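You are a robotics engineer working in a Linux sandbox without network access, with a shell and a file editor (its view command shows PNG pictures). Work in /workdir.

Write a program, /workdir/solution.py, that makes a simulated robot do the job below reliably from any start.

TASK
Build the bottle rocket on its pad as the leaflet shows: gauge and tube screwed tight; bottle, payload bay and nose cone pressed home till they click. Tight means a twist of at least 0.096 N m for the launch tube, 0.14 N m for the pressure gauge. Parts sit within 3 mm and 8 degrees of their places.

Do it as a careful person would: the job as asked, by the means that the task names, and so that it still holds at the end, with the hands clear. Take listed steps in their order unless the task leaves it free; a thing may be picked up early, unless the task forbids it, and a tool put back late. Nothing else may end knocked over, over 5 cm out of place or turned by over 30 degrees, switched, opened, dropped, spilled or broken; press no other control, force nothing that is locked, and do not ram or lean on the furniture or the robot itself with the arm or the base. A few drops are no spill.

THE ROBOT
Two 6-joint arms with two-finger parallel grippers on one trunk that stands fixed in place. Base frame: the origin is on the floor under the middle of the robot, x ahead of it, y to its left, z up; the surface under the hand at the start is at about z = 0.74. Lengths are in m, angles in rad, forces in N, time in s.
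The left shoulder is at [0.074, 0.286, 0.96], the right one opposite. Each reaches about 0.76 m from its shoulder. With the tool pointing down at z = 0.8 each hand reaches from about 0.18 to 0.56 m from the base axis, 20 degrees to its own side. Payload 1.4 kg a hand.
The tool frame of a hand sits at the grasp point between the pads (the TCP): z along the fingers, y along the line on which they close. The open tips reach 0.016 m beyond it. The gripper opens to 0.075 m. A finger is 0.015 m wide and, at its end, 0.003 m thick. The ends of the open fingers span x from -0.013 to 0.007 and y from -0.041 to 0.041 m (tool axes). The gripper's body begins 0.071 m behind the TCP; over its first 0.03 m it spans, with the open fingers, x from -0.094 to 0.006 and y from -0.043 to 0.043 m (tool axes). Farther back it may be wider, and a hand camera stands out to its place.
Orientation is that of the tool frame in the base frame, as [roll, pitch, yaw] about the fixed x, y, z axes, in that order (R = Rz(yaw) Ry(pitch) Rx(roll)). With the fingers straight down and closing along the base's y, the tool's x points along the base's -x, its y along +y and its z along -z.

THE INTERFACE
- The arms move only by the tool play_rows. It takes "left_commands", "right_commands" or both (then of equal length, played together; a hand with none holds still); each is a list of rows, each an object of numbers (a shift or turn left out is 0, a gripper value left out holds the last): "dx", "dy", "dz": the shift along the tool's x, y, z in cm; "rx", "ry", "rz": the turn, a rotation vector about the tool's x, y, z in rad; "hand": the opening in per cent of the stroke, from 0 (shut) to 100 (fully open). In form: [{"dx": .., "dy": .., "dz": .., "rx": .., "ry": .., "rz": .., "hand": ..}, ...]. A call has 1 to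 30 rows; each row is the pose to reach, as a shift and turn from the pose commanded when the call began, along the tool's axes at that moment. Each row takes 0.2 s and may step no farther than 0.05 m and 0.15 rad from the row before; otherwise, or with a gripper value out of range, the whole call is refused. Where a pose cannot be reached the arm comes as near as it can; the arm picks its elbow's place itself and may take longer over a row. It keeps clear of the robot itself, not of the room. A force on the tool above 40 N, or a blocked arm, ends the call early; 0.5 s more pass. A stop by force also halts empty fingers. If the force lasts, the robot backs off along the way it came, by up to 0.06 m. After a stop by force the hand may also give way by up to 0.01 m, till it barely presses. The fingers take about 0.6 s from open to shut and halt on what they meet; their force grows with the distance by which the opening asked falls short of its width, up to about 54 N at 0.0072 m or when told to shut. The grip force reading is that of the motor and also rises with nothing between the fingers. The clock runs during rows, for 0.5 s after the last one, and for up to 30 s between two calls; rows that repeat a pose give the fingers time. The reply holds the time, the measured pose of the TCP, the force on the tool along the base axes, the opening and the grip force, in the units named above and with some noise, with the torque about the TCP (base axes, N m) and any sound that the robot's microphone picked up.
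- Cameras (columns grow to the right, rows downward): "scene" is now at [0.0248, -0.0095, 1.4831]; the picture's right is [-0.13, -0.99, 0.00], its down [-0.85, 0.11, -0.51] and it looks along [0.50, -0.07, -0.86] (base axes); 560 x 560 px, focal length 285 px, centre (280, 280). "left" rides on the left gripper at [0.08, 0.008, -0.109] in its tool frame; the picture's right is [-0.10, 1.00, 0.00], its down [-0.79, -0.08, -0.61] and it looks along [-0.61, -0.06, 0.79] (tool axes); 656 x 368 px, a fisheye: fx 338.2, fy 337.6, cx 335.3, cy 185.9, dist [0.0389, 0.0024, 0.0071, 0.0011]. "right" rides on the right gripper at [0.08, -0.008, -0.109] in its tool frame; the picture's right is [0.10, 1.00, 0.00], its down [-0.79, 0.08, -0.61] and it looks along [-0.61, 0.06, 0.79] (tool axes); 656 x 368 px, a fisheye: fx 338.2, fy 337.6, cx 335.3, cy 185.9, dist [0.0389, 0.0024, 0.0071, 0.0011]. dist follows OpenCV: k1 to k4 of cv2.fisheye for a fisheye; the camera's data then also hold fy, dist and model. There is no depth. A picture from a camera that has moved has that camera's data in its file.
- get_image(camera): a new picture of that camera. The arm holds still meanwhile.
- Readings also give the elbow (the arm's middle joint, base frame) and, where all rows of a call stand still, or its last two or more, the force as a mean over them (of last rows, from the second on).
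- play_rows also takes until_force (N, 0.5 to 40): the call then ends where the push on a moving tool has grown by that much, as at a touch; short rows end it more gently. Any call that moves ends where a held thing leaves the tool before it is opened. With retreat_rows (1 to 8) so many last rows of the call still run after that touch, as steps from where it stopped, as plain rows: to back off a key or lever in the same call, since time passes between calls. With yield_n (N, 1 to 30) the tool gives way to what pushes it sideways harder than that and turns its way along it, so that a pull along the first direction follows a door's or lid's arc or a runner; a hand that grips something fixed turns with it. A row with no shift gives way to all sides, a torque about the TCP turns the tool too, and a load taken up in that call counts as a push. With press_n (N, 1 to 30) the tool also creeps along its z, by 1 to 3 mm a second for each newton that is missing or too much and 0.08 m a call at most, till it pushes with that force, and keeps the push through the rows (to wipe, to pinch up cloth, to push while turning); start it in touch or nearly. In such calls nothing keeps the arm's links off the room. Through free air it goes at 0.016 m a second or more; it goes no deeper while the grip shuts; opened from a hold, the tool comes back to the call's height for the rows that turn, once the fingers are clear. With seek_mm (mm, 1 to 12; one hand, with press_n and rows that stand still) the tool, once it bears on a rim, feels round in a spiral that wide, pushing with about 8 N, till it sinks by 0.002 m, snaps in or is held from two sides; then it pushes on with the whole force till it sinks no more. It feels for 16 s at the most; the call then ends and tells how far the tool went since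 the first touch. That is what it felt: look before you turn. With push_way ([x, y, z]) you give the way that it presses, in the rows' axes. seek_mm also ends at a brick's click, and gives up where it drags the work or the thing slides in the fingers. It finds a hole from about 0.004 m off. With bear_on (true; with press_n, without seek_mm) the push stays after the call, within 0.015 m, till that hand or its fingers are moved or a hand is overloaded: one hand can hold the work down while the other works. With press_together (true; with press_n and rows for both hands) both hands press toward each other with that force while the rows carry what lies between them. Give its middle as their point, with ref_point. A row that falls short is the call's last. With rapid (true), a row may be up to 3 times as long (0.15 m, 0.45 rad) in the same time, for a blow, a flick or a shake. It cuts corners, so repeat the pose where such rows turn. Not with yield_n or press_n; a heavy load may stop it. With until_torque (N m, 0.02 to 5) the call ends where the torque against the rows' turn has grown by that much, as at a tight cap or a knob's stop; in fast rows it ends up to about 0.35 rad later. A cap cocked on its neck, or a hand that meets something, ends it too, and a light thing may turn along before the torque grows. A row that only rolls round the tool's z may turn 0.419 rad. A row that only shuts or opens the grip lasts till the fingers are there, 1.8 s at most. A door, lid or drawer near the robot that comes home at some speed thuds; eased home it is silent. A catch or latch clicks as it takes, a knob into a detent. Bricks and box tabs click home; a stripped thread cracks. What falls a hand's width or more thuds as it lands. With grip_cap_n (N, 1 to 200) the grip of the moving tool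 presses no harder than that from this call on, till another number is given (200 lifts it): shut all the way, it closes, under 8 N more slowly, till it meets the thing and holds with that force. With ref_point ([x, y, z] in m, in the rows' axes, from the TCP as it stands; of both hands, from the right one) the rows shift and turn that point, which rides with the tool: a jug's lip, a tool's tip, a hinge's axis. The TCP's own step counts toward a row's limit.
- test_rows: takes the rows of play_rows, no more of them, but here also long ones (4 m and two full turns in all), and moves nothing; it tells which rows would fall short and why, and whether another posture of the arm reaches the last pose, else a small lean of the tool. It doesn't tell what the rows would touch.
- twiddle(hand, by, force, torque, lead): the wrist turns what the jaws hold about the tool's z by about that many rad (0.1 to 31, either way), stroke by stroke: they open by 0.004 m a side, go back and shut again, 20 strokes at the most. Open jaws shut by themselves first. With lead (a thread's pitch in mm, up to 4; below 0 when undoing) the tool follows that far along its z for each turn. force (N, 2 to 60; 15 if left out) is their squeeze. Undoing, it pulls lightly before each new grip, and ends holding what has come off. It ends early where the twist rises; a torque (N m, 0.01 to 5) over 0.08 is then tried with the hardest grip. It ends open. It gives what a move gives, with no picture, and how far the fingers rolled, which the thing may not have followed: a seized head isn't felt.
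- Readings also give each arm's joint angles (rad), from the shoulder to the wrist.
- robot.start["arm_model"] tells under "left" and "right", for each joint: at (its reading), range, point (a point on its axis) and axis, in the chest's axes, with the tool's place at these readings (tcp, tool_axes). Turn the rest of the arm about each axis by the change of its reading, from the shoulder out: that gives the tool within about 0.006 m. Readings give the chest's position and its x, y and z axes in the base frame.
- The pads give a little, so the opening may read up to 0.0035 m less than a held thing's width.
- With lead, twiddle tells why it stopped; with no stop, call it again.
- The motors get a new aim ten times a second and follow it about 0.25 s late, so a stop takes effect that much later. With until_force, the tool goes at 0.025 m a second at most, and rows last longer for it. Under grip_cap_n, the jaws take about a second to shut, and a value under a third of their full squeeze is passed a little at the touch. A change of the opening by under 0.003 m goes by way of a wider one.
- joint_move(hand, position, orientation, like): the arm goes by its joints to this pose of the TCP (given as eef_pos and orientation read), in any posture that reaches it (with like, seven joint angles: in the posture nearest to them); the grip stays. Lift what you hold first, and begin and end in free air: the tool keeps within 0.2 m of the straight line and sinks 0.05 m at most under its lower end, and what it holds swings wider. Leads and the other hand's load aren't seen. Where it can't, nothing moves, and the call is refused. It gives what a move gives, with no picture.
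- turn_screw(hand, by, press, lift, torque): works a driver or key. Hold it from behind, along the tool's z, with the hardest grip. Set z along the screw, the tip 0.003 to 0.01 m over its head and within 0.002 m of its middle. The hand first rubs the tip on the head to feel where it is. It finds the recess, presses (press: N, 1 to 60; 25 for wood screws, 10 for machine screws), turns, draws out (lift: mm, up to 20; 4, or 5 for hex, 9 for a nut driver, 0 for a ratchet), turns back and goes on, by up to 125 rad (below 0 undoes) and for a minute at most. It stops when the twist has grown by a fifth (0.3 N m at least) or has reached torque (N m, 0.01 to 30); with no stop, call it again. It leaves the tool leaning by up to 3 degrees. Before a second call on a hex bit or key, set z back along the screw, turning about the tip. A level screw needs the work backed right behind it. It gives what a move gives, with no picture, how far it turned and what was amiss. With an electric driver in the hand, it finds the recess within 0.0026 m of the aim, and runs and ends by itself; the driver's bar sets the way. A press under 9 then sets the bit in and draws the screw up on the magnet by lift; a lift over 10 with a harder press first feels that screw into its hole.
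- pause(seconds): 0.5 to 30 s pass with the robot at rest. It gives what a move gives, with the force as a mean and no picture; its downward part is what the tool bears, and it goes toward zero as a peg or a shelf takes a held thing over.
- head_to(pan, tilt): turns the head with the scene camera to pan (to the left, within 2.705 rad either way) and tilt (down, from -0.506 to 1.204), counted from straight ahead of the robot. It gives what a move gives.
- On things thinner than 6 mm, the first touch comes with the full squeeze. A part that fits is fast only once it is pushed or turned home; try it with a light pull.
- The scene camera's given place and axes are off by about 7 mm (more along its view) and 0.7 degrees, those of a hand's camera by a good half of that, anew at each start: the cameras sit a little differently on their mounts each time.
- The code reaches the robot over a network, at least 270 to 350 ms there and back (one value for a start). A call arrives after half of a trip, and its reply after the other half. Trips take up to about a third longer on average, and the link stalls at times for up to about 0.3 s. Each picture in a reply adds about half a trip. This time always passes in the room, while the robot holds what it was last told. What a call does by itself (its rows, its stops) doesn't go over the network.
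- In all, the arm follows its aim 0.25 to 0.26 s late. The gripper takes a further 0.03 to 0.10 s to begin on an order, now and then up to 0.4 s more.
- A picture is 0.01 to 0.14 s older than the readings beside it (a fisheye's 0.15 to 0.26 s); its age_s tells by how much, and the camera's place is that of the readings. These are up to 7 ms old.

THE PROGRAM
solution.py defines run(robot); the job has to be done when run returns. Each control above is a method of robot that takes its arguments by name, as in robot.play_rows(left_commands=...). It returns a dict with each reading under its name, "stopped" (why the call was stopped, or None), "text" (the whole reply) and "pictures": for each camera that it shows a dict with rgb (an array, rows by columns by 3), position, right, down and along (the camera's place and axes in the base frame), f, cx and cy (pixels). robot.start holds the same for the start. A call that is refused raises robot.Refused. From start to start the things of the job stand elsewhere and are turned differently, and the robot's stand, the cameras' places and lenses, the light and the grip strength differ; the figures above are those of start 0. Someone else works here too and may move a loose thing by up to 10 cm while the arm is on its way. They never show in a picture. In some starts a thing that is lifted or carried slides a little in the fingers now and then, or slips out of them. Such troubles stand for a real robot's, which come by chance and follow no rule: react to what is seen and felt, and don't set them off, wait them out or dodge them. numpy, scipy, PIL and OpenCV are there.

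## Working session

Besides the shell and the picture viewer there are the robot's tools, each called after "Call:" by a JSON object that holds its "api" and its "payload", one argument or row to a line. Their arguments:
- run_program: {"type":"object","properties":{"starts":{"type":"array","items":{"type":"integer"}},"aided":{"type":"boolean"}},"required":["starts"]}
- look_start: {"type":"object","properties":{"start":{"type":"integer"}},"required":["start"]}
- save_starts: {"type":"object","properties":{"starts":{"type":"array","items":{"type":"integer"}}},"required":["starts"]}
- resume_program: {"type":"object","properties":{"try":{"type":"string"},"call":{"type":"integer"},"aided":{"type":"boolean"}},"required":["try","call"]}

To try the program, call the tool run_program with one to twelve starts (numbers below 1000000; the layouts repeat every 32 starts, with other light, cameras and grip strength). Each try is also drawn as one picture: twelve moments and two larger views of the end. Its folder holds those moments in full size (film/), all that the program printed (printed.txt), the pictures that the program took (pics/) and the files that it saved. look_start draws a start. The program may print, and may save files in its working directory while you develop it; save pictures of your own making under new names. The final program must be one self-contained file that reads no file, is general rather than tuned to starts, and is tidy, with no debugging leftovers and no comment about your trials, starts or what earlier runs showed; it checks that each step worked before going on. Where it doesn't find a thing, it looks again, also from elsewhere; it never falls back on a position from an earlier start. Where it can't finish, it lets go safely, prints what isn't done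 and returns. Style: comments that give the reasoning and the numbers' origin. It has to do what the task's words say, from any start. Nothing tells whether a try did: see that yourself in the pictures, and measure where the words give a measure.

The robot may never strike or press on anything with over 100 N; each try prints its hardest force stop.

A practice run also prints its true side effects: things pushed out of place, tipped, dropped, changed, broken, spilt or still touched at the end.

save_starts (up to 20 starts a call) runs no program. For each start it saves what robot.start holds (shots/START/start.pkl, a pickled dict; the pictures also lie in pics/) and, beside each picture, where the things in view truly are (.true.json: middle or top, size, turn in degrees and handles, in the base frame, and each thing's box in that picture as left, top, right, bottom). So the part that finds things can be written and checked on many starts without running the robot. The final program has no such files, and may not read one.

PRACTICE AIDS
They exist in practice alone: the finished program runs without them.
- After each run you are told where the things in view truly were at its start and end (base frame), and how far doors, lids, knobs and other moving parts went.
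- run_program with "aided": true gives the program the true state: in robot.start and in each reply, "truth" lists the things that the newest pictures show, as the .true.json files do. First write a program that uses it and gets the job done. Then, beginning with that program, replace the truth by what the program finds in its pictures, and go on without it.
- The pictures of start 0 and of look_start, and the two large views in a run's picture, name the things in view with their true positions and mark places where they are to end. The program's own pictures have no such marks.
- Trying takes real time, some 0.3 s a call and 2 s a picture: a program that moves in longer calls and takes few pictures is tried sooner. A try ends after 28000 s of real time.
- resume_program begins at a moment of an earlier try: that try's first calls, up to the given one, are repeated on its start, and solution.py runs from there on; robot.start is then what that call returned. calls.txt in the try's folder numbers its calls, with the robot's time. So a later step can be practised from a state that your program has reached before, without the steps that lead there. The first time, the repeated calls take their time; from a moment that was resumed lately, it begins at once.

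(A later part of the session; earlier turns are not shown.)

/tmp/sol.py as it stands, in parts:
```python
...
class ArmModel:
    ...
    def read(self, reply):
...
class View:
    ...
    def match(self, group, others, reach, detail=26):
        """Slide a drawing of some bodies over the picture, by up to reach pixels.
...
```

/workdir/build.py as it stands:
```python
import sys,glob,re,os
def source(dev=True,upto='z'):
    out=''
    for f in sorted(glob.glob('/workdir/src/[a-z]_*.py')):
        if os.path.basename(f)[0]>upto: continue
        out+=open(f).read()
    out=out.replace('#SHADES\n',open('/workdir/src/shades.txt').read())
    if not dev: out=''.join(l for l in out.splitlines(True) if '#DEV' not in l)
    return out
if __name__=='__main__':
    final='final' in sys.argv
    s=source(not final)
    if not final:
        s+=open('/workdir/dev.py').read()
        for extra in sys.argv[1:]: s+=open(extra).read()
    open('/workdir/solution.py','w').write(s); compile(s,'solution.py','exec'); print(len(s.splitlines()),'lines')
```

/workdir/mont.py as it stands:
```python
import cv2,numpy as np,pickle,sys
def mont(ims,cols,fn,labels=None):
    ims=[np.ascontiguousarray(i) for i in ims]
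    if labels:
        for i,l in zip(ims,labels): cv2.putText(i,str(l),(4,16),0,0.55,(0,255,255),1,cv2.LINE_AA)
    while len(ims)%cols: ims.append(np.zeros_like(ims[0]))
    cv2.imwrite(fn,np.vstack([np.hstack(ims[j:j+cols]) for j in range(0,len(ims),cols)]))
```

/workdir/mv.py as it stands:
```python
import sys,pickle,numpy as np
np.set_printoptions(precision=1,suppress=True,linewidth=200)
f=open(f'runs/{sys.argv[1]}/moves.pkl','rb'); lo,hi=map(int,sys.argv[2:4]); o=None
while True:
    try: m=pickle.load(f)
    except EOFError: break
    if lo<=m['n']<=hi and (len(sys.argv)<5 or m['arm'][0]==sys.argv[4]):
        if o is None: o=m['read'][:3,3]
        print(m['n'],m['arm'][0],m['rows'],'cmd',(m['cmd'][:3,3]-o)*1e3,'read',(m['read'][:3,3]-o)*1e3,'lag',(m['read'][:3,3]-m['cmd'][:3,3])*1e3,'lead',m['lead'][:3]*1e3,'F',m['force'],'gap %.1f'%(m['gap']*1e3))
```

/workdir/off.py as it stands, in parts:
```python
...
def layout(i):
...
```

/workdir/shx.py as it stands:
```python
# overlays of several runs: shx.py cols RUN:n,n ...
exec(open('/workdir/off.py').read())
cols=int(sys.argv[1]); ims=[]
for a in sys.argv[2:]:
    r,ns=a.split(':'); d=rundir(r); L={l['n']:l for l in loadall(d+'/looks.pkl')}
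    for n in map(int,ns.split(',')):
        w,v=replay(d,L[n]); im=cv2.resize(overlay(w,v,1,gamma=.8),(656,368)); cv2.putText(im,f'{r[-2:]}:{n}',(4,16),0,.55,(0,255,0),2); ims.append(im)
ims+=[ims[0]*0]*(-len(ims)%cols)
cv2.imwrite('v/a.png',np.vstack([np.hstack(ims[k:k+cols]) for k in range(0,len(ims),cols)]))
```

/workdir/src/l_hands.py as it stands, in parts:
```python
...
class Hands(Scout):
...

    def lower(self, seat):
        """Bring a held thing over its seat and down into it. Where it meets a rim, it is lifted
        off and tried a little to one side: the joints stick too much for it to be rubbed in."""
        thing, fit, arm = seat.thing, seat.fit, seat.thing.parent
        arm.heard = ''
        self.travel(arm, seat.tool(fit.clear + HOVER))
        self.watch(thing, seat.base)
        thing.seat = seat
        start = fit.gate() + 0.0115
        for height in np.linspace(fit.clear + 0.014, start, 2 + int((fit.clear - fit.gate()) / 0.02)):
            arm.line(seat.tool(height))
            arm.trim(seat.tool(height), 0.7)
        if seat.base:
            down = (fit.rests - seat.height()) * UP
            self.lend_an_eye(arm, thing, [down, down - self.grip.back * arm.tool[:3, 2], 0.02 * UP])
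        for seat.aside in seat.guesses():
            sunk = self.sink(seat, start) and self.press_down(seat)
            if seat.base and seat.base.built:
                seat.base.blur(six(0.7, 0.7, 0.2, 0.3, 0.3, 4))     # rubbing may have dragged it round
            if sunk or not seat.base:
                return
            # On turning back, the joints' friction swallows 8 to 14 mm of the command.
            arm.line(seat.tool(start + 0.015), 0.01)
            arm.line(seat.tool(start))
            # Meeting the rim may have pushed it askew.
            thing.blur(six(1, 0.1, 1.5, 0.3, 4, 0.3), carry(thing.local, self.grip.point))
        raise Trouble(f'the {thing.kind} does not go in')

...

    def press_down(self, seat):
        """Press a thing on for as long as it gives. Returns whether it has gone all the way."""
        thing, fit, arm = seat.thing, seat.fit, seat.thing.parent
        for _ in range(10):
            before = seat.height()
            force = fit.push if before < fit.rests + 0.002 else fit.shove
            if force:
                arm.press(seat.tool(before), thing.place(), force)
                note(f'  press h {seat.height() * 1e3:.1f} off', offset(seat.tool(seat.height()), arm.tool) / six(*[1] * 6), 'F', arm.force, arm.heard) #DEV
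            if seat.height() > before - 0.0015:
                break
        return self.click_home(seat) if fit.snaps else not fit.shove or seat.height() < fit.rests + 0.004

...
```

Call:
{"api": "run_program", "payload": {
  "starts": [46],
  "aided": true
}}

```text
start 46: the program ran to its end; ended at 34 s after 20 calls; force stops 0; side effects: none; picture: runs/037_start46/film.png
truly, at the start (base frame, m): launch pad middle [0.516, -0.093, 0.761], turned -84.0 degrees; neck seal middle [0.679, -0.14, 0.744], turned -179.0 degrees; release collar middle [0.372, -0.143, 0.763], turned 160.0 degrees; fin can middle [0.389, 0.215, 0.771], turned -66.0 degrees; rocket fin middle [0.462, -0.323, 0.778], turned -96.0 degrees; rocket fin middle [0.504, -0.327, 0.778], turned -96.0 degrees; rocket fin middle [0.546, -0.332, 0.778], turned -96.0 degrees; rocket fin middle [0.587, -0.336, 0.778], turned -96.0 degrees; ballast weight middle [0.405, -0.514, 0.749], turned 160.0 degrees; rolled parachute middle [0.355, -0.291, 0.757], turned -68.0 degrees; launch tube middle [0.741, 0.075, 0.793], turned -100.0 degrees; rocket bottle middle [0.55, 0.16, 0.809], turned -160.0 degrees; payload bay middle [0.683, -0.342, 0.756], turned 1.0 degrees; nose cone middle [0.537, -0.466, 0.786], turned -37.0 degrees; pressure gauge middle [0.38, 0.055, 0.754], turned -174.0 degrees; fin holder middle [0.525, -0.327, 0.747], turned -96.0 degrees
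truly, at the end (base frame, m): launch pad middle [0.516, -0.093, 0.761], turned -84.0 degrees; neck seal middle [0.679, -0.14, 0.744], turned -179.0 degrees; release collar middle [0.372, -0.143, 0.763], turned 160.0 degrees; fin can middle [0.389, 0.215, 0.771], turned -66.0 degrees; rocket fin middle [0.462, -0.323, 0.778], turned -96.0 degrees; rocket fin middle [0.504, -0.327, 0.778], turned -96.0 degrees; rocket fin middle [0.546, -0.332, 0.778], turned -96.0 degrees; rocket fin middle [0.587, -0.336, 0.778], turned -96.0 degrees; ballast weight middle [0.405, -0.514, 0.749], turned 160.0 degrees; rolled parachute middle [0.355, -0.291, 0.757], turned -68.0 degrees; launch tube middle [0.741, 0.075, 0.793], turned -100.0 degrees; rocket bottle middle [0.55, 0.16, 0.809], turned -160.0 degrees; payload bay middle [0.683, -0.342, 0.756], turned 1.0 degrees; nose cone middle [0.537, -0.466, 0.786], turned -37.0 degrees; pressure gauge middle [0.38, 0.055, 0.754], turned -174.0 degrees
[ 1.   1.2  1.1 -0.2  1.4 -0. ]
137 [-2.4  1.4  1.6] [-3. -5. 12.]
138 [-1.9  0.   0.3] [-5.  6.  2.]
139 [-0.4 -0.   0.4] [ 1. -6.  9.]
140 [-0.3 -1.9 -3.4] [  8. -14.  22.]
141 [-0.3 -2.3 -5.6] [ 2. 10.  1.]
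142 [0.6 0.2 1.2] [-1.  1. -4.]
143 [-0.1 -0.3  3.1] [-14.  20.  -9.]
144 [1.3 0.4 1.9] [-0. -2. -5.]
   hold [-0.2 -1.  -2.3] [ -5.  18. -10.]
   hold [-0.2 -1.  -2.2] [ -5.  18. -10.]
   hold [-0.2 -0.9 -2.2] [-4. 15. -9.]
   hold [-0.2 -0.9 -2.1] [-4. 15. -9.]
   hold [-0.2 -0.9 -2.1] [-4. 15. -9.]
 | cpu 0 real 0 min
```

```bash
cd /workdir && python3 - <<'E'
s=open('old/src_032/l_hands.py').read(); print(s[s.index('    def lower'):s.index('    def press_down')])
E
cat att.py; cat gv.py; sed -n 1,257p src/f_view.py | grep -n "def " 
```

```text
import re,sys,glob,numpy as np,collections
np.set_printoptions(precision=1,suppress=True,linewidth=200)
MOUTH=dict(fin=44.3,tube=16,gauge=8,collar=None)
kind=sys.argv[1]; mouth=float(sys.argv[2])
for pat in sys.argv[3:]:
  R=[]
  for d in sorted(glob.glob(f'runs/{pat}')):
    if d[5:] in('034_start71','034_start43','032_start39','030_start12'): continue
    cur=None; steps=[]; A=[]
    for l in open(d+'/log.txt',errors='ignore'):
        m=re.match(r'\[(\d+)\] === (.*)',l)
        if m: cur=m[2].split()[0] if m[2].split()[0]!='turn' else cur
        m=re.match(r'\[(\d+)\]   to (\S+) h (\S+) off \[\s*(\S+)\s+(\S+?)\s*\]',l)
        if m and cur==kind:
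            a=list(map(float,m.groups()))
            if not A or a[1]>A[-1][-1][1]+0.01: A.append([])
            A[-1].append(a)
    for a in A:
        a=np.array(a); ok=a[:,2].min()<mouth-3; i=np.argmax(a[:,2]<mouth+1) if (a[:,2]<mouth+1).any() else None
        R.append((d[5:],int(a[0,0]),ok,None if i is None else np.hypot(*a[max(i-1,0),3:5]),None if i is None else np.hypot(*a[i,3:5]),a[:,2].min(),len(a)))
  print(pat,len(R),'ok',sum(r[2] for r in R),'never reached the mouth',sum(r[3] is None for r in R))
  for ok in (True,False): print('  ',ok,'before',np.sort([r[3] for r in R if r[2]==ok and r[3] is not None]),'\n      at',np.sort([r[4] for r in R if r[2]==ok and r[3] is not None]))
exec(open('off.py').read())
def groove(w,view,can,span=15):
    turns=np.arange(-span,span+.1,.5)*DEG
    z=np.linspace(16,50,12)
    pts=np.array([[(36.5,0,h),(38,-5.3,h),(38,5.3,h)] for h in z])*MM      # 12,3,3
    bodies=w.bodies(view.camera); me=[o for _,_,o in bodies].index(can)
    T=can.pose(); eye=carry(inv(T),view.camera.place()); tot=np.zeros(len(turns)); cnt=np.zeros(len(turns))
    light=np.log(view.rgb.sum(-1)+24)
    for k in range(4):
        if level(k*TURN/4)@unit((eye-[0,0,0])*[1,1,0])<0.6: continue
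        X=carry(T@frame(R=rot_z(turns+k*TURN/4)),pts.reshape(-1,3)); uv=view.project(X)
        ok=(view.cast(bodies,uv)[1]==me)&view.shows(uv,2)&(view.like(COLOURS.index('red'),uv)<0.5)
        v=cv2.remap(light,np.float32(uv),None,cv2.INTER_LINEAR).reshape(len(turns),-1,3); ok=ok.reshape(v.shape).all(-1)
        d=v[...,1:].min(-1)-v[...,0]
        tot+=(d*ok).sum(1); cnt+=ok.sum(1)
    return turns/DEG,tot/np.maximum(cnt,8),cnt
w=newworld()
for d in sys.argv[1:]:
    d=rundir(d); L=loadall(d+'/looks.pkl'); out=[]; 
    C=[(l,nx) for l,nx in zip(L,L[1:]) if l['truth'] and w.state.members.index(w.parts['can']) in l['focus']]
    for l,nx in C[::max(1,len(C)//14)|1]:
        can=w.parts['can']; tc=[t for t in l['truth'] if t['name']=='fin can']
        restore(w,l['world'])
        if not(tc and can.known() and can.parent is w.parts['collar']): continue
        w,v=replay(d,l,w)
        e=wrap(heading(can.pose()[:3,0])/DEG-tc[0]['yaw'],90); t,s,c=groove(w,v,can); i=s.argmax()
        print(f"{l['n']}{v.camera.parent.name[0]} e{e:.1f}>{e+t[i]:.1f} s{s[i]:.2f}/{s[len(s)//2]:.2f} n{c[i]:.0f}",end=' | ')
    print('\n')
13:def shade_weights():
26:def cast(bodies, eye, rays):
39:def grid(low, counts, step):
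49:    def __init__(self, picture, camera, posture):
58:    def project(self, X):
66:    def rays(self, uv):
74:    def cast(self, bodies, uv):
78:    def on_plane(self, uv, z):
83:    def shows(self, uv, margin=0):
86:    def scale(self, X):
90:    def slopes(self, X, ways):
96:    def figures(self, bodies, last):
117:    def read_colours(self, bodies, last):
131:    def like(self, colour, uv):
135:    def match(self, group, others, reach, detail=26):
162:        def slide(values, mask):
182:    def outlines(self, nodes, bodies):
215:    def support(self, node, bodies):
224:    def edge_places(self, T, edges):
230:    def find_edges(self, uv, normal, colours, reach):
241:        def at(values, pixels):Traceback (most recent call last):
  File "<stdin>", line 1, in <module>
ValueError: substring not found
```

```bash
cd /workdir && awk '/=== seal/,/=== collar/' runs/034_start51/log.txt | cut -c1-150 | head -60; awk '/=== fin/,/=== bottle/' runs/034_start51/log.txt | cut -c1-150 | head -70
```

```text
[228] === seal
[228] leg 3.2 left tilt 20 goal
[230] look l | seal 0.71 e[ 4.2 -1.7 -0.3] t0/0
[236] look l | seal 0.72 e[ 4.3 -1.7 -0.3] t0/0
[239] gap 31.4
[241] look l | seal 0.79 e[ 4.3 -1.1  0.1] t0/1
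[241] leg 2.8 left tilt 21 goal
[243] look l | seal 0.68 e[ 0.1 -4.2  2.1] t0/1 | tube 1.16 e[-0.2 -4.5 -0.3] t0/0
[245] helper worth 2.3 far 0.25
[246] aligned seal aside [0. 0. 0.]
[247] look l | seal 0.63 e[-0.7 -4.7  2.6] t0/0 | tube 0.72 e[-0.2 -4.6 -0.3] t0/0
[248] look r | seal 0.67 e[-0.4 -4.6  1.5] t0/0 | tube 0.95 e[-0.3 -4.6  0. ] t0/0
[249]   to 88.5 h 88.0 off [-0.1 -1.3] [-0.3 -0.1 -0.2] F [ 4.7 -1.1  0.2] 
[250]   to 86.5 h 86.7 off [0.4 0.1] [-0.4  0.   0.1] F [ 0.6 -0.6 -0.2] 
[251] look l | seal 0.65 e[-0.3 -5.2  0.8] t0/0 | tube 0.73 e[-0.2 -4.6 -0. ] t0/0
[252] look r | seal 0.69 e[-0.3 -5.2  1.1] t0/0 | tube 0.96 e[-0.2 -4.6  0.1] t0/0
[253]   to 84.5 h 84.6 off [-0.   0.3] [ 0.   0.1 -0. ] F [-0.4 -0.6 -0.7] 
[254]   to 82.5 h 83.3 off [0.7 0.2] [ 0.   0.1 -0. ] F [-3.1  1.2  1.2] 
[255]   to 80.5 h 82.8 off [1.1 0.1] [-0.  -0.1 -0.1] F [-1.1 -0.3  0.1] 
[256]   to 78.5 h 80.4 off [-0.  -0.8] [-0.  -0.1 -0.2] F [ 4. -1.  1.] 
[257]   to 76.5 h 77.4 off [-0.3 -0.7] [ 0.  -0.  -0.2] F [ 3.9 -1.3  0.7] 
[258]   to 74.5 h 75.5 off [-0.1  0.7] [ 0.   0.2 -0.1] F [-2.1  1.1  0.1] 
[259]   to 72.5 h 74.4 off [0.4 0.4] [-0.  -0.  -0.1] F [-0.1  0.4 -0.8] 
[260]   to 67.1 h 68.4 off [0.5 0.2] [-0.  -0.1 -0.1] F [ 0.5 -0.2  0.8] 
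[264] look l | seal 0.07 e[-0.4 -5.1  0.6] t0/0
[265] look r | seal nan e[-0.3 -5.1  0.6] t0/0
[265] home? seal [-0.5  0.2  0.2] lean 0.4 score 0.07
[265] helper worth 2.7 far 0.2
[267] look l | seal 0.56 e[-0.3 -5.1  0.3] t0/0
[268] look r | seal nan e[-0.3 -5.1  0.3] t0/0
[268] home? seal [-0.5  0.2 -0.2] lean 0.3 score 0.56
[268] mark
[268] === collar
[344] === fin
[344] leg 3.8 right tilt 40 goal
[347] look r | fin 0.87 e[-4.5 -6.1  0.2] t0/0
[351] look r | fin 0.83 e[-4.5 -6.   0.2] t0/0
[354] gap 3.4
[356] look r | fin 0.89 e[-4.  -5.1 -0. ] t1/0
[356] leg 2.7 right tilt 39 goal
[358] look r | can 0.89 e[-0.4 -5.5  0.9] t0/0 | fin 0.92 e[-1.3 -4.4  0.5] t1/0
[360] helper worth 2.7 far 0.25
[361] aligned fin aside [0. 0. 0.]
[362] look r | can 0.92 e[-0.4 -5.4  0.9] t0/0 | fin 0.92 e[-1.1 -4.8  0.4] t1/1
[363] look l | can 0.98 e[-0.5 -5.5  0.8] t0/0 | fin 0.57 e[-1. -6.  1.] t0/1
[364]   to 61.7 h 59.8 off [-0.8 -1.1] [-0.5  0.2 -0.1] F [ 0.7 -0.6 -0.7] 
[365]   to 59.9 h 59.3 off [0.5 0.1] [ 0.  -0.1 -0.1] F [0.9 1.  0.8] 
[366] look r | can 0.94 e[-0.5 -5.5  0.8] t0/0 | fin 0.94 e[-0.2 -5.6  1. ] t0/0
[367] look l | can 0.97 e[-0.5 -5.6  0.8] t0/0 | fin 0.65 e[-0.2 -5.8  1.2] t0/0
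[368]   to 58.1 h 57.2 off [ 0.3 -0.4] [-0.2 -0.1 -0.2] F [0.5 0.1 0.7] 
[369]   to 56.3 h 55.7 off [0.8 0.1] [-0.  -0.2 -0.2] F [ 0.8 -0.7  0.8] 
[370]   to 54.5 h 53.8 off [-1.   0.7] [-0.   0.   0.3] F [3.2 1.1 0.2] 
[371]   to 52.7 h 52.6 off [ 0.2 -0.2] [-0.   0.1  0.2] F [-0.6 -0.1 -0.1] 
[372]   to 50.9 h 51.3 off [ 0.5 -0.4] [-0.   0.1  0.2] F [-0.3  0.   0.3] 
[373]   to 49.1 h 49.3 off [-0.6  0.2] [-0.   0.1  0.3] F [ 1.  -0.8  0.7] 
[374]   to 47.3 h 47.0 off [-0.8  0.4] [-0.  -0.   0.2] F [ 1.9  1.8 -0.1] 
[375]   to 45.5 h 45.3 off [-0.1 -0.1] [-0.  -0.1  0.1] F [1.1 0.8 0.1] 
[376]   to 43.7 h 44.4 off [-0.   0.2] [ 0.1 -0.1  0.2] F [0.1 0.  0. ] 
[377]   to 41.9 h 42.5 off [0.3 0.2] [ 0.1 -0.1  0.1] F [ 0.  -1.3  0.3] 
[378]   to 40.1 h 40.4 off [-0.3  0.3] [ 0.1 -0.1  0.2] F [0.8 0.  0.6] 
[379]   to 38.3 h 38.9 off [ 0.4 -0.2] [ 0.1 -0.1  0.1] F [-3.  -1.6  0.2] 
[380]   to 30.3 h 30.6 off [-0.6  1. ] [-0.  -0.1  0.2] F [ 1.2 -0.5  2.3] 
[381]   to 22.3 h 22.4 off [0.5 0.3] [-0.   0.   0.1] F [-0.8 -0.5  0.2] 
[382]   to 14.3 h 15.3 off [0.8 0.6] [ 0.1 -0.1  0. ] F [ 1.  -1.3  2. ] 
[383]   to 6.3 h 6.4 off [ 0.3 -0.1] [-0.   0.   0.1] F [-0.5 -0.7  0.4] 
[384]   to -1.1 h 0.3 off [1.2 0.7] [ 0.1 -0.2  0. ] F [0.7 0.  1.4] 
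[388] look l | fin 0.93 e[-1.1 -6.5  0.7] t1/1
[389] look r | fin 0.90 e[-0.7 -6.5  0.5] t1/1
[389] home? fin [-0.4  0.5  1.2] lean 1.0 score 0.93
[389] mark
[389] === fin
[389] leg 3.0 right tilt 30 goal
[392] look r | fin 0.88 e[-3.4 -5.7  0.3] t0/0
[396] look r | fin 0.88 e[-3.4 -5.6  0.3] t0/0
[398] gap 3.4
[400] look r | fin 0.89 e[-3.3 -5.8  0.4] t1/0
[400] leg 2.7 right tilt 29 goal
[402] look r | can 0.93 e[ 0.2 -6.1  0.8] t0/0 | fin 0.85 e[ 0.  -4.4  0.7] t1/2
[404] helper worth 2.6 far 0.25
[405] aligned fin aside [0. 0. 0.]
[406] look r | can 0.94 e[ 0.2 -6.   0.8] t0/0 | fin 0.85 e[ 0.4 -4.9  0.1] t0/2
[407] look l | can 0.96 e[ 0.1 -6.   0.8] t0/0 | fin 0.76 e[-0.1 -4.9  0.7] t1/2
[408]   to 61.7 h 60.0 off [-0.1 -0. ] [-0.2  0.4  0. ] F [-0.5 -0.6 -0.5] 
[409]   to 59.9 h 59.1 off [0.  0.3] [-0.1  0.4 -0. ] F [1.  0.2 0.4] 
[410] look r | can 0.94 e[ 0.1 -6.   0.8] t0/0 | fin 0.85 e[-0.3 -4.8  1.2] t1/1
[411] look l | can 0.97 e[ 0.1 -6.   0.8] t0/0 | fin 0.81 e[-0.4 -4.8  1.4] t1/1
[412]   to 58.1 h 54.6 off [-0.4 -0.3] [-0.1  0.2  0.1] F [ 1.7  2.2 -0.4] 
[413]   to 56.3 h 54.2 off [-0.2  0.6] [0.1 0.  0.1] F [1.  1.2 0.8] 
[414]   to 54.5 h 51.4 off [-0.7 -0.1] [-0.   0.2  0.2] F [0.5 1.4 0.5] 
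[415]   to 52.7 h 51.3 off [-0.1  0.5] [0.1 0.  0.1] F [ 0.9  0.9 -0.2] 
[416]   to 50.9 h 50.5 off [ 0.1 -0.4] [ 0.1 -0.3 -0.3] F [ 3.2  4.4 -0.8] 
[417]   to 49.1 h 49.5 off [ 1.1 -1.3] [ 0.  -0.2 -0.4] F [-1.8 -2.5 -0.6] 
[418]   to 47.3 h 49.0 off [ 0.3 -0.3] [ 0.1 -0.3 -0.2] F [-0.9 -0.6 -1.5] 
[419]   to 45.5 h 48.5 off [ 0.2 -0.1] [ 0.1 -0.3 -0.2] F [-0.1  0.5 -0.1] 
[420]   to 43.7 h 47.2 off [ 0.3 -0.3] [ 0.1 -0.3 -0.2] F [-0.4  0.2  1.6] 
[421]   to 41.9 h 44.7 off [0.1 0.2] [ 0.1 -0.3 -0.1] F [-1.  -0.5  0.6] 
[422]   to 40.1 h 43.2 off [ 0.1 -0.1] [ 0.1 -0.3 -0.2] F [-0.3  0.5  0.6] 
[423]   to 38.3 h 41.6 off [0.2 0. ] [ 0.1 -0.3 -0.1] F [ 0.4 -0.3  0.4] 
[424]   to 36.5 h 39.9 off [-0.   0.1] [ 0.1 -0.3 -0.1] F [-0.3  0.   0.6] 
[425]   to 28.5 h 31.6 off [-0.   0.4] [ 0.1 -0.2 -0.2] F [-0.8  0.6  1. ] 
[426]   to 20.5 h 23.3 off [-0.2  0.8] [ 0.1 -0.2 -0.2] F [ 0.3 -1.5  1.3] 
[427]   to 12.5 h 15.6 off [-0.   0.4] [ 0.1 -0.2 -0.2] F [-0.4 -0.3  0.5] 
[428]   to 4.5 h 7.0 off [-0.5  0.7] [ 0.1 -0.2 -0.1] F [ 0.6 -1.2  1.1] 
```

```bash
cd /workdir && python3 - <<'E'
s=open('old/src_032/l_hands.py').read(); i=s.index('    def lower'); print(s[i:i+4200])
E
sed -n 45,135p src/f_view.py; sed -n 182,257p src/f_view.py
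```

```text
    def lower(self, seat):
        """Bring a held thing over its seat and down into it. Where it meets a rim, it is lifted
        off and tried a little to one side: the joints stick too much for it to be rubbed in."""
        thing, fit, arm = seat.thing, seat.fit, seat.thing.parent
        arm.heard = ''
        self.travel(arm, seat.tool(fit.clear + HOVER))
        self.watch(thing, seat.base)
        thing.seat = seat
        for seat.asked in np.linspace(fit.clear + 0.012, min(fit.mouth, fit.clear) + 0.008,
                                      2 + int(abs(fit.clear - fit.mouth) / 0.02)):
            arm.line(seat.tool(seat.asked))
            arm.trim(seat.tool(seat.asked), 0.7)
        if seat.base:
            down = (fit.rests - seat.height()) * UP
            self.lend_an_eye(arm, thing, [down, down - self.grip.back * arm.tool[:3, 2], 0.02 * UP])
        for seat.aside in seat.guesses():
            if seat.base:
                self.align(seat)
            sunk = self.sink(seat)
            if seat.base and seat.base.built:
                seat.base.blur(six(0.7, 0.7, 0.2, 0.3, 0.3, 4))     # rubbing may have dragged it round
            if sunk or not seat.base:
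                return
            # On turning back, the joints' friction swallows some 8 mm of the command.
            arm.line(seat.tool(fit.mouth + 0.02), 0.01)
            seat.asked = fit.mouth + 0.009
            arm.line(seat.tool(seat.asked))
            # Meeting the rim may have pushed it askew.
            thing.blur(six(1, 0.1, 1.5, 0.3, 4, 0.3), carry(thing.local, self.grip.point))
        raise Trouble(f'the {thing.kind} does not go in')

    @staticmethod
    def creep(seat, step, share):
        """Send the hand a step lower than before, so that no joint turns back. Returns by how much the
        thing's foot misses the seat's axis; a share of that is made up for from then on."""
        thing, arm = seat.thing, seat.thing.parent
        seat.asked -= step
        arm.line(seat.tool(seat.asked), 0.006)
        aim = seat.tool(seat.height())
        arm.trim(aim, share * np.array([1, 1, 0, 0.5, 0.5, 0.5]), thing.place())
        note(f'  to {seat.asked * 1e3:.1f} h {seat.height() * 1e3:.1f} off', (thing.place() - (aim @ thing.local)[:3, 3])[:2] * 1e3, offset(aim, arm.tool)[3:] / DEG, 'F', arm.force, arm.heard) #DEV
        return norm((aim @ thing.local)[:2, 3] - thing.place()[:2])

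    def align(self, seat):
        """Steer the thing's foot to about 3 mm over the mouth."""
        fit = seat.fit
        for i in range(8):
            if i in (0, 2):
                self.watch(seat.thing, seat.base)
            miss = self.creep(seat, np.clip(0.5 * (seat.height() - fit.mouth - 0.004), 0.0003, 0.004), 0.7)
            over = seat.height() - fit.mouth
            if i > 1 and (over < 0.0005 or over < 0.007 and miss < max(0.5 * fit.play, 0.0008)):
                break
        note(f'aligned {seat.thing.kind} in {i} aside', seat.aside * 1e3, 'miss %.1f' % (miss * 1e3), 'h %.1f' % (seat.height() * 1e3)) #DEV

    def sink(self, seat):
        """Lower the thing while it follows, then press it. Returns whether it has gone all the way."""
        thing, fit, arm = seat.thing, seat.fit, seat.thing.parent
        behind, stuck = 0, False
        while seat.height() > fit.rests + 0.001 and not stuck:
            # Each step lands some 0.5 mm to one side, so short ones give a close fit several chances.
            before = seat.height()
            step = min(2.5 * fit.play, 0.004) if abs(before - fit.mouth) < 0.004 else 0.008 if before < fit.mouth else 0.004
            step = min(step, before - fit.rests + 0.001)
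            if self.creep(seat, step, 0.5 * (before > fit.mouth - 0.001)) > 0.0045 and seat.base:
                return False        # it is sliding down the outside
            # In free air, too, the hand stops up to 3 mm short of a step or beyond it.
            went = before - seat.height()
            behind = max(behind + step - went, 0)
            stuck = behind > 0.0055 and went < 0.4 * step
        if seat.height() > max(fit.mouth - 0.003, fit.rests + 0.003):
            return False
        for _ in range(10):
         
    """One picture, with its lens and the likeness of each pixel to each colour."""

    WEIGHTS = shade_weights()

    def __init__(self, picture, camera, posture):
        self.camera, self.posture = camera, posture
        self.rgb = cv2.GaussianBlur(np.float32(picture['rgb']), (0, 0), 0.7)
        self.size = np.array(self.rgb.shape[1::-1])
        self.f = np.array([picture['f'], picture.get('fy', picture['f'])])
        self.centre = np.array([picture['cx'], picture['cy']])
        self.bulge = np.r_[1, picture['dist']] if 'dist' in picture else None
        self.likeness = self.brightness = None

    def project(self, X):
        T = self.camera.pose()
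        X = (X - T[:3, 3]) @ T[:3, :3]
        r = norm(X[..., :2]) + 1e-12
        a = np.minimum(np.arctan2(r, X[..., 2]), 1.45)
        out = np.tan(a) if self.bulge is None else a * np.polyval(self.bulge[::-1], a * a)
        return X[..., :2] * (out / r)[..., None] * self.f + self.centre

    def rays(self, uv):
        xy = (uv.reshape(-1, 2) - self.centre) / self.f
        r = norm(xy) + 1e-12
        a = np.arctan(r) if self.bulge is None else r
        for _ in range(0 if self.bulge is None else 5):
            a = r / np.polyval(self.bulge[::-1], a * a)
        return np.c_[xy * (np.sin(a) / r)[:, None], np.cos(a)] @ self.camera.pose()[:3, :3].T

    def cast(self, bodies, uv):
        found = cast(bodies, self.camera.place(), self.rays(uv))
        return [a.reshape(uv.shape[:-1]) for a in found]

    def on_plane(self, uv, z):
        eye, rays = self.camera.place(), self.rays(uv)
        along = (z - eye[2]) / np.minimum(rays[:, 2], -0.02)
        return (eye + rays * along[:, None]).reshape(uv.shape[:-1] + (3,))

    def shows(self, uv, margin=0):
        return ((uv >= margin) & (uv <= self.size - 1 - margin)).all(-1)

    def scale(self, X):
        """Pixels for each metre at X."""
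        return self.f[0] / norm(X - self.camera.place())

    def slopes(self, X, ways):
        """How far, in pixels along ways, the points X move for each unit of their twist."""
        moved = self.project(X + 1e-5 * np.r_[np.zeros((1, 3)), np.eye(3)][:, None])
        D = ((moved[1:] - moved[0]) * ways).sum(-1).T / 1e-5
        return np.hstack([D, np.cross(X, D)])

    def figures(self, bodies, last):
        """Each pixel's three figures, and the table's colour that they were counted from."""
        logs = np.log(self.rgb + 8) @ np.float32([[1, 0, 1 / 3], [-1, -1, 1 / 3], [0, 1, 1 / 3]])
        uv = grid((6, 6), self.size // 12, 12)
        x, y, _ = np.moveaxis(self.on_plane(uv, TABLE), -1, 0)
        samples = logs[uv[..., 1], uv[..., 0]]
        bare = (self.cast(bodies, uv)[1] < 0) & (x > 0.2) & (x < 0.8) & (abs(y) < 0.6)
        # The table is the commonest greyish blue in sight.
        bluish = samples[bare & (norm(samples[..., :2] - [-0.12, 0.1]) < 0.25)
                         & (samples[..., 1] > samples[..., 0] - 0.03)]
        table = np.median(bluish, 0) if len(bluish) > 40 or last is None and len(bluish) else last
        if table is None:
            raise Trouble('the table is not in sight')
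        # Sun and shade change it from place to place, and what stands there along with it.
        weight = np.float32(bare & (norm((samples - table) / [0.08, 0.08, 0.9]) < 1))[..., None]
        near = cv2.GaussianBlur(np.dstack([(samples - table) * weight, weight]), (0, 0), 3)
        figures = logs - table - cv2.resize(near[..., :3] / (near[..., 3:] + 0.05), tuple(self.size))
        # Where white is too bright for the camera, its tint is lost.
        figures[(self.rgb[..., 0] > 246) & (self.rgb[..., 2] > 215)] = SHADES[-1][1:4]
        return figures, table

    def read_colours(self, bodies, last):
        figures, table = self.figures(bodies, last)
        terms = np.vstack([figures.reshape(-1, 3).T, np.ones((1, self.size.prod()), np.float32)])
        i, j = np.triu_indices(4)
        odds = self.WEIGHTS @ (terms[i] * terms[j])
        # -2 is the log likelihood of a colour that belongs to nothing here.
        best = np.maximum(odds.max(0), -2)
        self.likeness = np.full((len(COLOURS), self.size.prod()), 0.6, np.float16)
        for c, colour in enumerate(COLOURS[:ANY]):
            own = odds[[name == colour for name, *_ in SHADES]].max(0)
            self.likeness[c] = 1 / (1 + ((best - own) / 3) ** 2)
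        self.brightness = math.exp(table[2])
        return table

    def like(self, colour, uv):
        u, v = np.moveaxis(np.clip(np.rint(uv), 0, self.size - 1).astype(int), -1, 0)
        return np.float32(self.likeness[colour, v * self.size[0] + u])

    def match(self, group, others, reach, detail=26):
    def outlines(self, nodes, bodies):
        """For each node, sample the edges that ought to show: points and tangents in its own
        frame, the colours on either side, and which side is the node's (0: both)."""
        eye, drafts = self.camera.place(), []
        for node in nodes:
            T = node.pose()
            edges = node.shape.edges(carry(inv(T), eye))
            apart = max(1.0, 2.5 / (self.scale(T[:3, 3]) * MM), len(edges) / 700)
            edges = edges[np.arange(0, len(edges), apart).astype(int)]
            X, uv, normal, stretch = self.edge_places(T, edges)
            keep = self.shows(uv, 6) & (stretch > 0.35)
            drafts.append((edges[keep], norm(X - eye)[keep],
                           uv[keep, None] + normal[keep, None] * np.c_[[-2.2, -0.5, 0.5, 2.2]]))
        hits = self.cast(bodies, np.vstack([draft[2] for draft in drafts]))
        ends = np.cumsum([len(draft[0]) for draft in drafts])[:-1]
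        samples = {}
        for node, (edges, distance, _), depth, who, face, colour in zip(
                nodes, drafts, *(np.split(a, ends) for a in hits)):
            own = who[:, 1:3] == [owner for _, _, owner in bodies].index(node)
            beyond = depth[:, 1:3] - distance[:, None]
            slop = 1 / self.scale(node.place())
            in_sight = ((beyond > np.where(own, -0.01, -0.002) - 3 * slop).all(1)
                        & (own & (beyond < 0.005 + 3 * slop)).any(1))
            face = 1000 * who + face
            crease = (face[:, 1] != face[:, 2]) | (abs(beyond[:, 0] - beyond[:, 1]) > 0.008)
            alone = (face[:, 0] == face[:, 1]) & (face[:, 2] == face[:, 3])
            contrast = ((colour[:, 1] != colour[:, 2]) & (colour[:, 0] == colour[:, 1])
                        & (colour[:, 2] == colour[:, 3]))
            painted = (own & (colour[:, 1:3] != ANY)).any(1)
            keep = in_sight & painted & (contrast | crease & alone & (node.kind != 'finger'))
            samples[node] = edges[keep], colour[keep, 1:3], (own[:, 0] * 1.0 - own[:, 1])[keep]
        return samples

    def support(self, node, bodies):
        """For each sample of a node's edges, how much better than by chance an edge shows just there."""
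        edges, colours, _ = self.outlines([node], bodies)[node]
        if len(edges) < 6:
            return np.zeros(1)
        _, uv, normal, _ = self.edge_places(node.pose(), edges)
        miss, quality = self.find_edges(uv, normal, colours, 2)
        return quality / (1 + miss ** 2) - 0.1

    def edge_places(self, T, edges):
        X = carry(T, edges[:, :3])
        uv = self.project(X)
        along = self.project(X + edges[:, 3:] @ T[:3, :3].T * 1e-4) - uv
        return X, uv, unit(along)[:, ::-1] * [1, -1], norm(along) / (1e-4 * self.scale(X))

    def find_edges(self, uv, normal, colours, reach):
        """How far along each normal the edge is found, and how well it shows (0 to 1)."""
        pitch = 0.5 if reach < 4 else 1.0
        n = round(1 / pitch)
        s = np.arange(-reach - 4, reach + 4.01, pitch)
        line = uv[:, None] + s[:, None] * normal[:, None]
        aside = normal[:, None, ::-1] * [1, -1]
        rgb = sum(cv2.remap(self.rgb, np.float32(line + k * aside), None, cv2.INTER_LINEAR,
                            borderMode=cv2.BORDER_REPLICATE) for k in (-1, 0, 1)) / 3
        lead = self.like(colours[:, :1], line) - self.like(colours[:, 1:], line)

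        def at(values, pixels):
            """The values that many pixels on from each place within reach."""
            start = round((4 + pixels) * n)
            return values[:, start:start + len(s) - 8 * n]

        d = pitch
        before, here, after = (norm(at(rgb, k + d) - at(rgb, k - d)) / (2 * d * self.brightness)
                               for k in (-d, 0, d))
        change = sum(at(lead, -k) - at(lead, k) for k in (1, 2, 3)) / 3
        s = s[4 * n:-4 * n]
        contrast = colours[:, :1] != colours[:, 1:]
        quality = here / (here + 0.04) * np.where(contrast, np.clip(0.35 + 0.5 * change, 0.05, 1), 0.6)
        quality *= (here > before) & (here >= after) & (here > 0.015)
        best = np.arange(len(uv)), (quality * np.exp(-(s / reach) ** 2)).argmax(1)
        before, here, after = before[best], here[best], after[best]
        peak = np.clip(0.5 * (before - after) / (before - 2 * here + after - 1e-9), -0.5, 0.5)
        return s[best[1]] + pitch * peak, quality[best]
```

```bash
cd /workdir && cat > lagst.py <<'E'
import re,sys,glob,numpy as np,collections
np.set_printoptions(precision=1,suppress=True,linewidth=200)
MOUTH=dict(fin=(44.3,52),tube=(16,16),gauge=(11.5,11.5),collar=(28,99),can=(8,61),bottle=(71,73),seal=(79,79),bay=(22,22),nose=(8.6,47.5))
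R=collections.defaultdict(list)
for d in sorted(glob.glob('runs/03[0-4]_*')):
    if d[5:] in('034_start71','034_start43','032_start39','030_start12'): continue
    cur=None; A=[]
    for l in open(d+'/log.txt',errors='ignore'):
        m=re.match(r'\[(\d+)\] === (.*)',l)
        if m: cur=m[2].split()[0]
        m=re.match(r'\[(\d+)\]   to (\S+) h (\S+) off \[\s*(\S+)\s+(\S+?)\s*\]',l)
        if m and cur in MOUTH:
            a=list(map(float,m.groups()))
            if not A or a[1]>A[-1][1][-1][1]+0.01 or A[-1][0]!=cur: A.append((cur,[]))
            A[-1][1].append(a)
    for k,a in A:
        a=np.array(a); mouth,clear=MOUTH[k]
        if a[0,2]<mouth: continue
        R[k].append((d[5:],a))
for k,(mouth,clear) in MOUTH.items():
    ok=[(d,a) for d,a in R[k] if a[:,2].min()<mouth-3]; bad=[(d,a) for d,a in R[k] if a[:,2].min()>=mouth-3]
    mx=lambda a:(a[:,2]-a[:,1])[a[:,2]>mouth-3].max()
    print(k,len(ok),len(bad),'\n  max lag of good',np.sort([mx(a) for d,a in ok])[len(ok)//2::2],'\n  bad: (h-mouth,lag)',' '.join(f'{a[-1,2]-mouth:.0f}/{a[-1,2]-a[-1,1]:.0f}' for d,a in bad))
E
python3 lagst.py
```

```text
fin 63 62 
  max lag of good [1.4 1.6 1.8 1.9 2.  2.2 2.5 2.9 3.1 3.4 3.5 4.2 4.9 5.8 6.2 7.5] 
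  bad: (h-mouth,lag) 5/14 -0/2 -0/5 -0/4 2/4 0/4 1/5 -0/3 -0/5 -0/4 7/20 -0/3 -1/7 -0/5 -0/4 -1/4 0/3 1/7 -3/3 1/4 0/4 0/4 0/5 0/6 0/5 -0/4 0/5 7/6 11/6 22/8 7/8 5/6 6/9 7/6 6/5 0/6 0/6 7/4 -0/4 0/4 7/6 3/6 6/10 7/4 1/7 -0/9 0/8 1/7 0/6 -2/8 1/7 1/5 0/6 -0/4 0/5 2/5 8/7 0/4 0/4 2/4 0/8 0/6
tube 20 37 
  max lag of good [1.3 2.9 3.7 4.4 6.4] 
  bad: (h-mouth,lag) -2/10 -1/11 11/9 0/13 7/8 12/9 -0/12 9/6 8/8 -0/15 2/5 0/13 -0/9 -2/5 5/6 -2/8 4/7 -1/9 -0/9 4/5 -0/9 0/10 -1/5 1/10 -0/6 0/6 -0/9 -2/11 -0/9 1/7 4/8 14/9 0/4 0/10 4/7 4/7 4/5
gauge 19 25 
  max lag of good [1.4 2.7 3.6 5.8 7.5] 
  bad: (h-mouth,lag) -2/6 -1/4 -3/4 -3/7 -2/5 -2/8 -3/9 5/0 6/6 -1/8 -0/9 0/10 -1/8 -1/9 -1/11 14/8 -2/10 -1/11 -0/12 12/7 -1/12 -1/11 3/6 0/10 -1/8
collar 16 7 
  max lag of good [0.4 0.7 1.1 1.6] 
  bad: (h-mouth,lag) -2/6 -1/3 -2/5 -2/4 -2/5 -1/2 -3/0
can 16 0 
  max lag of good [0.7 0.8 1.  1.5] 
  bad: (h-mouth,lag) 
bottle 17 17 
  max lag of good [2.  2.5 3.1 3.2 4.7] 
  bad: (h-mouth,lag) -0/6 0/7 -1/7 0/9 1/8 0/8 1/7 -2/9 4/-6 -0/4 0/4 0/5 1/5 0/4 0/5 -0/4 1/5
seal 13 2 
  max lag of good [2.3 2.5 3.3 5.4] 
  bad: (h-mouth,lag) -3/4 -2/-0
bay 12 1 
  max lag of good [1.5 2.3 4.3] 
  bad: (h-mouth,lag) 8/3
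nose 11 2 
  max lag of good [3.9 4.4 5.3] 
  bad: (h-mouth,lag) 9/5 -0/4
```

```bash
cd /workdir && cp -r src old/src_034 && export OMP_NUM_THREADS=1 OPENBLAS_NUM_THREADS=1; grep -n -A12 "=== comb" runs/03[0-4]_*/log.txt | grep -E "comb|home|find seal|TROUBLE" | cut -c1-190 | head -30; python3 - <<'E'
exec(open('/workdir/off.py').read())
P=np.array([T[:2,3] for i in range(32) for k,T in layout(i).items()]); print(P.min(0),P.max(0))
E
grep -n -B14 "can is not well" runs/034_start74/log.txt | cut -c1-170 | head -50
```

```text
runs/032_start37/log.txt:211:[305] === comb
runs/032_start37/log.txt-214-[320]   find seal [(0.33, [0.46, 0.08]), (-0.66, [0.46, 0.08]), (0.19, [0.28, 0.6]), (0.14, [0.27, -0.0])] None
runs/032_start37/log.txt-215-[324]   find seal [(0.38, [0.46, 0.08]), (-0.57, [0.46, 0.08]), (0.21, [0.27, 0.64]), (0.13, [0.28, -0.24]), (0.16, [0.28, 0.6])] None
runs/032_start37/log.txt-216-[328]   find seal [(0.39, [0.46, 0.08]), (-0.61, [0.46, 0.08]), (0.21, [0.27, 0.64]), (0.12, [0.28, -0.24]), (0.16, [0.29, 0.37]), (0.16, [0.28, 0.6])] tube
runs/032_start37/log.txt-217-[328] home? seal [-1.2  1.6 -2. ] lean 3.3 score 0.39
runs/032_start37/log.txt-218-[328] home? seal [-1.2  1.6 -2. ] lean 3.3 score 0.39
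runs/034_start41/log.txt:592:[781] === comb
runs/034_start41/log.txt-595-[797]   find seal [(-0.05, [0.53, 0.01]), (-0.52, [0.53, 0.01]), (0.18, [0.29, -0.02])] None
runs/034_start41/log.txt-596-[802]   find seal [(0.04, [0.53, 0.01]), (-0.6, [0.53, 0.01]), (0.73, [0.58, -0.0]), (0.18, [0.29, -0.02])] None
runs/034_start41/log.txt:610:[828] === comb
runs/034_start41/log.txt-613-[849]   find seal [(0.07, [0.53, 0.01]), (-0.61, [0.53, 0.01]), (0.44, [0.73, -0.21]), (0.26, [0.29, -0.18])] None
runs/034_start41/log.txt-614-[855]   find seal [(0.01, [0.53, 0.01]), (-0.61, [0.53, 0.01]), (0.42, [0.73, -0.21]), (0.26, [0.29, -0.18])] None
runs/034_start41/log.txt:640:[904] === comb
runs/034_start41/log.txt-643-[931]   find seal [(0.03, [0.53, 0.01]), (-0.58, [0.53, 0.01]), (0.33, [0.73, -0.21]), (0.19, [0.29, -0.05])] None
runs/034_start41/log.txt-644-[937]   find seal [(0.04, [0.53, 0.01]), (-0.57, [0.53, 0.01]), (0.32, [0.73, -0.2]), (0.15, [0.27, -0.28]), (0.16, [0.27, 0.32]), (0.15, [0.29, -0.05])] None
runs/034_start41/log.txt-645-[943]   find seal [(0.01, [0.53, 0.01]), (-0.58, [0.53, 0.01]), (0.33, [0.73, -0.21]), (0.13, [0.27, -0.28]), (0.14, [0.27, 0.32]), (0.18, [0.28, 0.36])] None
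runs/034_start41/log.txt-651-[961] TROUBLE the seal is no longer between the fingers
runs/034_start41/log.txt:653:[961] === comb
runs/034_start41/log.txt-656-[990]   find seal [(-0.0, [0.53, 0.01]), (-0.57, [0.53, 0.01]), (0.64, [0.7, -0.22]), (0.18, [0.27, -0.04]), (0.14, [0.27, 0.32]), (0.1, [0.27, -0.61])] None
runs/034_start43/log.txt:233:[353] === comb
runs/034_start43/log.txt-236-[373]   find seal [(-0.03, [0.44, 0.02]), (0.28, [0.44, 0.02]), (0.2, [0.27, -0.38]), (0.14, [0.28, 0.0]), (0.18, [0.27, 0.65])] None
runs/034_start43/log.txt-237-[378]   find seal [(0.02, [0.44, 0.02]), (0.27, [0.44, 0.02]), (0.16, [0.27, -0.38]), (0.16, [0.27, 0.34]), (0.18, [0.27, 0.65]), (0.14, [0.28, 0.0])] None
runs/034_start43/log.txt-238-[383]   find seal [(-0.03, [0.44, 0.02]), (0.24, [0.44, 0.02]), (0.16, [0.27, -0.38]), (0.18, [0.27, 0.65]), (0.15, [0.28, 0.0]), (0.17, [0.28, 0.37])] None
runs/034_start43/log.txt-239-[388]   find seal [(-0.02, [0.44, 0.02]), (0.24, [0.44, 0.02]), (0.16, [0.27, -0.38]), (0.2, [0.29, -0.35]), (0.18, [0.27, 0.65]), (0.15, [0.29, 0.0])] None
runs/034_start43/log.txt-240-[394]   find seal [(0.01, [0.44, 0.02]), (0.25, [0.44, 0.02]), (0.16, [0.27, 0.01]), (0.15, [0.27, -0.04]), (0.15, [0.27, -0.38]), (0.13, [0.27, 0.34])] tube
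runs/034_start43/log.txt-241-[394] home? seal [-2.   0.6 72.6] lean 4.6 score 0.25
runs/034_start52/log.txt:193:[287] === comb
runs/034_start52/log.txt-196-[302]   find seal [(0.25, [0.5, -0.03]), (-0.63, [0.5, -0.03]), (0.36, [0.37, 0.67]), (0.1, [0.27, -0.4]), (0.21, [0.32, 0.67])] None
runs/034_start52/log.txt-197-[306]   find seal [(0.26, [0.5, -0.03]), (-0.63, [0.5, -0.03]), (0.37, [0.37, 0.67]), (0.44, [0.67, 0.68]), (0.44, [0.82, 0.68]), (0.1, [0.27, -0.4])] None
runs/034_start52/log.txt-198-[306] TROUBLE no way to bring the seal to its place
[ 0.18 -0.51] [0.77 0.55]
600-[789]   click 11 h -1.5 F [-0.6 -0.4  7.6] 
601-[790]   click 16 h -2.4 F [-1.5  0.5 11. ] 
602-[791]   click 22 h -6.6 F [-1.5  0.5 13.2] 
603-[795] look l | bottle 0.71 e[1.9 0.8 1.1] t0/0
604-[796] look r | bottle 0.69 e[ 2.2 -0.2  0. ] t0/0
605-[796] home? bottle [-0.  -0.2 -0.2] lean 0.7 score 0.71
606-[797] look l | pad nan e[ 1.6 -0.5  0. ] t0/0
607-[798] look r | pad 0.24 e[ 3.7 -4.5  0. ] t0/0
608-[798] askew 44.6
609-[798] turn can -45 False
610-[801] look r | can 0.75 e[ 4.2 -2.8  1.5] t1/0
611-[804]   >> heard: pop
612-[810] look r | can 0.68 e[ 2.2 -4.4  1.2] t1/0
613-[814] gap 65.9
614:[816] TROUBLE the can is not well between the fingers
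615-[817] look r | pad 0.61 e[ 2.4 -4.9  0. ] t0/0
616-[817] askew 40.5
617-[817] turn can -40 False
618-[819] look r | can 0.71 e[ 3.1 -3.2  0.9] t0/0
619-[823] look r | can 0.73 e[ 3.  -3.2  0.9] t0/0
620-[826] gap 64.3
621:[828] TROUBLE the can is not well between the fingers
622-[829] look r | pad nan e[ 2.4 -4.6  0. ] t0/0
623-[829] askew 42.0
624-[829] turn can -42 False
625-[831] look r | can 0.74 e[ 2.8 -4.2  0.7] t0/0
626-[836] look r | can 0.67 e[ 1.7 -4.1  0.7] t0/0
627-[841] gap 64.9
628:[843] TROUBLE the can is not well between the fingers
629-[844] look r | pad 0.61 e[ 2.4 -4.3  0. ] t0/0
630-[844] askew 38.0
631-[844] turn can -38 False
632-[846] look r | can 0.73 e[ 2.7 -3.8  0.7] t1/0
633-[848]   >> heard: snap
634-[851] look r | can 0.74 e[ 3.7 -3.9  0.9] t1/0
635-[854] gap 67.1
636:[856] TROUBLE the can is not well between the fingers
```

```bash
cd /workdir && export OMP_NUM_THREADS=1 OPENBLAS_NUM_THREADS=1; python3 shx.py 2 034_start74:801,810,823,851; python3 mv.py 034_start74 799 815 r
```

```text
800 r 7 cmd [ 0.7 -2.7  0.1] read [0. 0. 0.] lag [-0.7  2.7 -0.1] lead [0. 0. 3.] F [2.2 0.2 0.9] gap 75.0
802 r 1 cmd [-0.9 -3.5 -0.4] read [-0.1 -0.4 -0.7] lag [ 0.8  3.1 -0.3] lead [0. 0. 3.] F [0.4 0.5 0.4] gap 75.0
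803 r 1 cmd [-1.6 -6.3 -2.8] read [-2.3 -3.5 -3.9] lag [-0.7  2.8 -1.1] lead [-0.7 -2.8  0.6] F [-2.6 -0.5 -0.3] gap 75.0
804 r 3 cmd [ -0.8  31.1 -24.1] read [ -6.7  35.  -20.4] lag [-5.9  3.9  3.7] lead [-0.7 -2.8  0.6] F [-0.1  0.2  0.3] gap 75.0
805 r 4 cmd [  5.9  41.  -33.7] read [  2.3  41.6 -31.7] lag [-3.6  0.6  2. ] lead [ 5.5 -3.6 -3.2] F [-1.4 -2.7  2.2] gap 75.0
806 r 1 cmd [  4.4  43.9 -32.6] read [  2.   43.9 -34.1] lag [-2.4  0.  -1.5] lead [ 3.9 -0.8 -2.1] F [-1.6 -1.9 -2.2] gap 75.0
807 r 1 cmd [  3.3  44.4 -32.6] read [  2.8  45.5 -32.8] lag [-0.5  1.1 -0.2] lead [ 2.8 -0.3 -2.1] F [-0.4 -1.8  0.7] gap 75.0
808 r 1 cmd [  1.7  43.9 -32.6] read [  2.1  44.6 -33.6] lag [ 0.4  0.7 -1. ] lead [ 1.2 -0.8 -2.1] F [-3.6 -1.9  1. ] gap 75.0
809 r 1 cmd [  0.6  44.  -32.6] read [  1.3  45.2 -33.4] lag [ 0.7  1.2 -0.8] lead [ 0.1 -0.7 -2.1] F [-0.7 -0.7  0.1] gap 75.0
811 r 1 cmd [  0.3  45.5 -32.8] read [  1.1  46.8 -32.6] lag [0.8 1.3 0.2] lead [ 0.1 -0.7 -2.1] F [ 0.  -0.3  0.1] gap 75.0
812 r 1 cmd [ -0.5  45.  -31. ] read [  0.8  45.3 -33.3] lag [ 1.3  0.3 -2.3] lead [-0.7 -1.2 -0.4] F [-3.  -0.8  0.9] gap 75.0
813 r 1 cmd [ -0.8  45.7 -31. ] read [ -0.4  46.4 -33.1] lag [ 0.4  0.7 -2.1] lead [-1.1 -0.6 -0.4] F [-0.4 -0.8 -1.1] gap 75.0
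814 r 6 cmd [ -0.8  45.7 -31. ] read [ -1.   48.5 -30.6] lag [-0.2  2.8  0.4] lead [-1.1 -0.6 -0.4] F [0.  0.  0.4] gap 65.9
815 r 2 cmd [ -0.8  45.7 -31. ] read [ -0.8  47.7 -32.3] lag [ 0.   2.  -1.3] lead [-1.1 -0.6 -0.4] F [ 0.2 -0.7  0.6] gap 74.8
```

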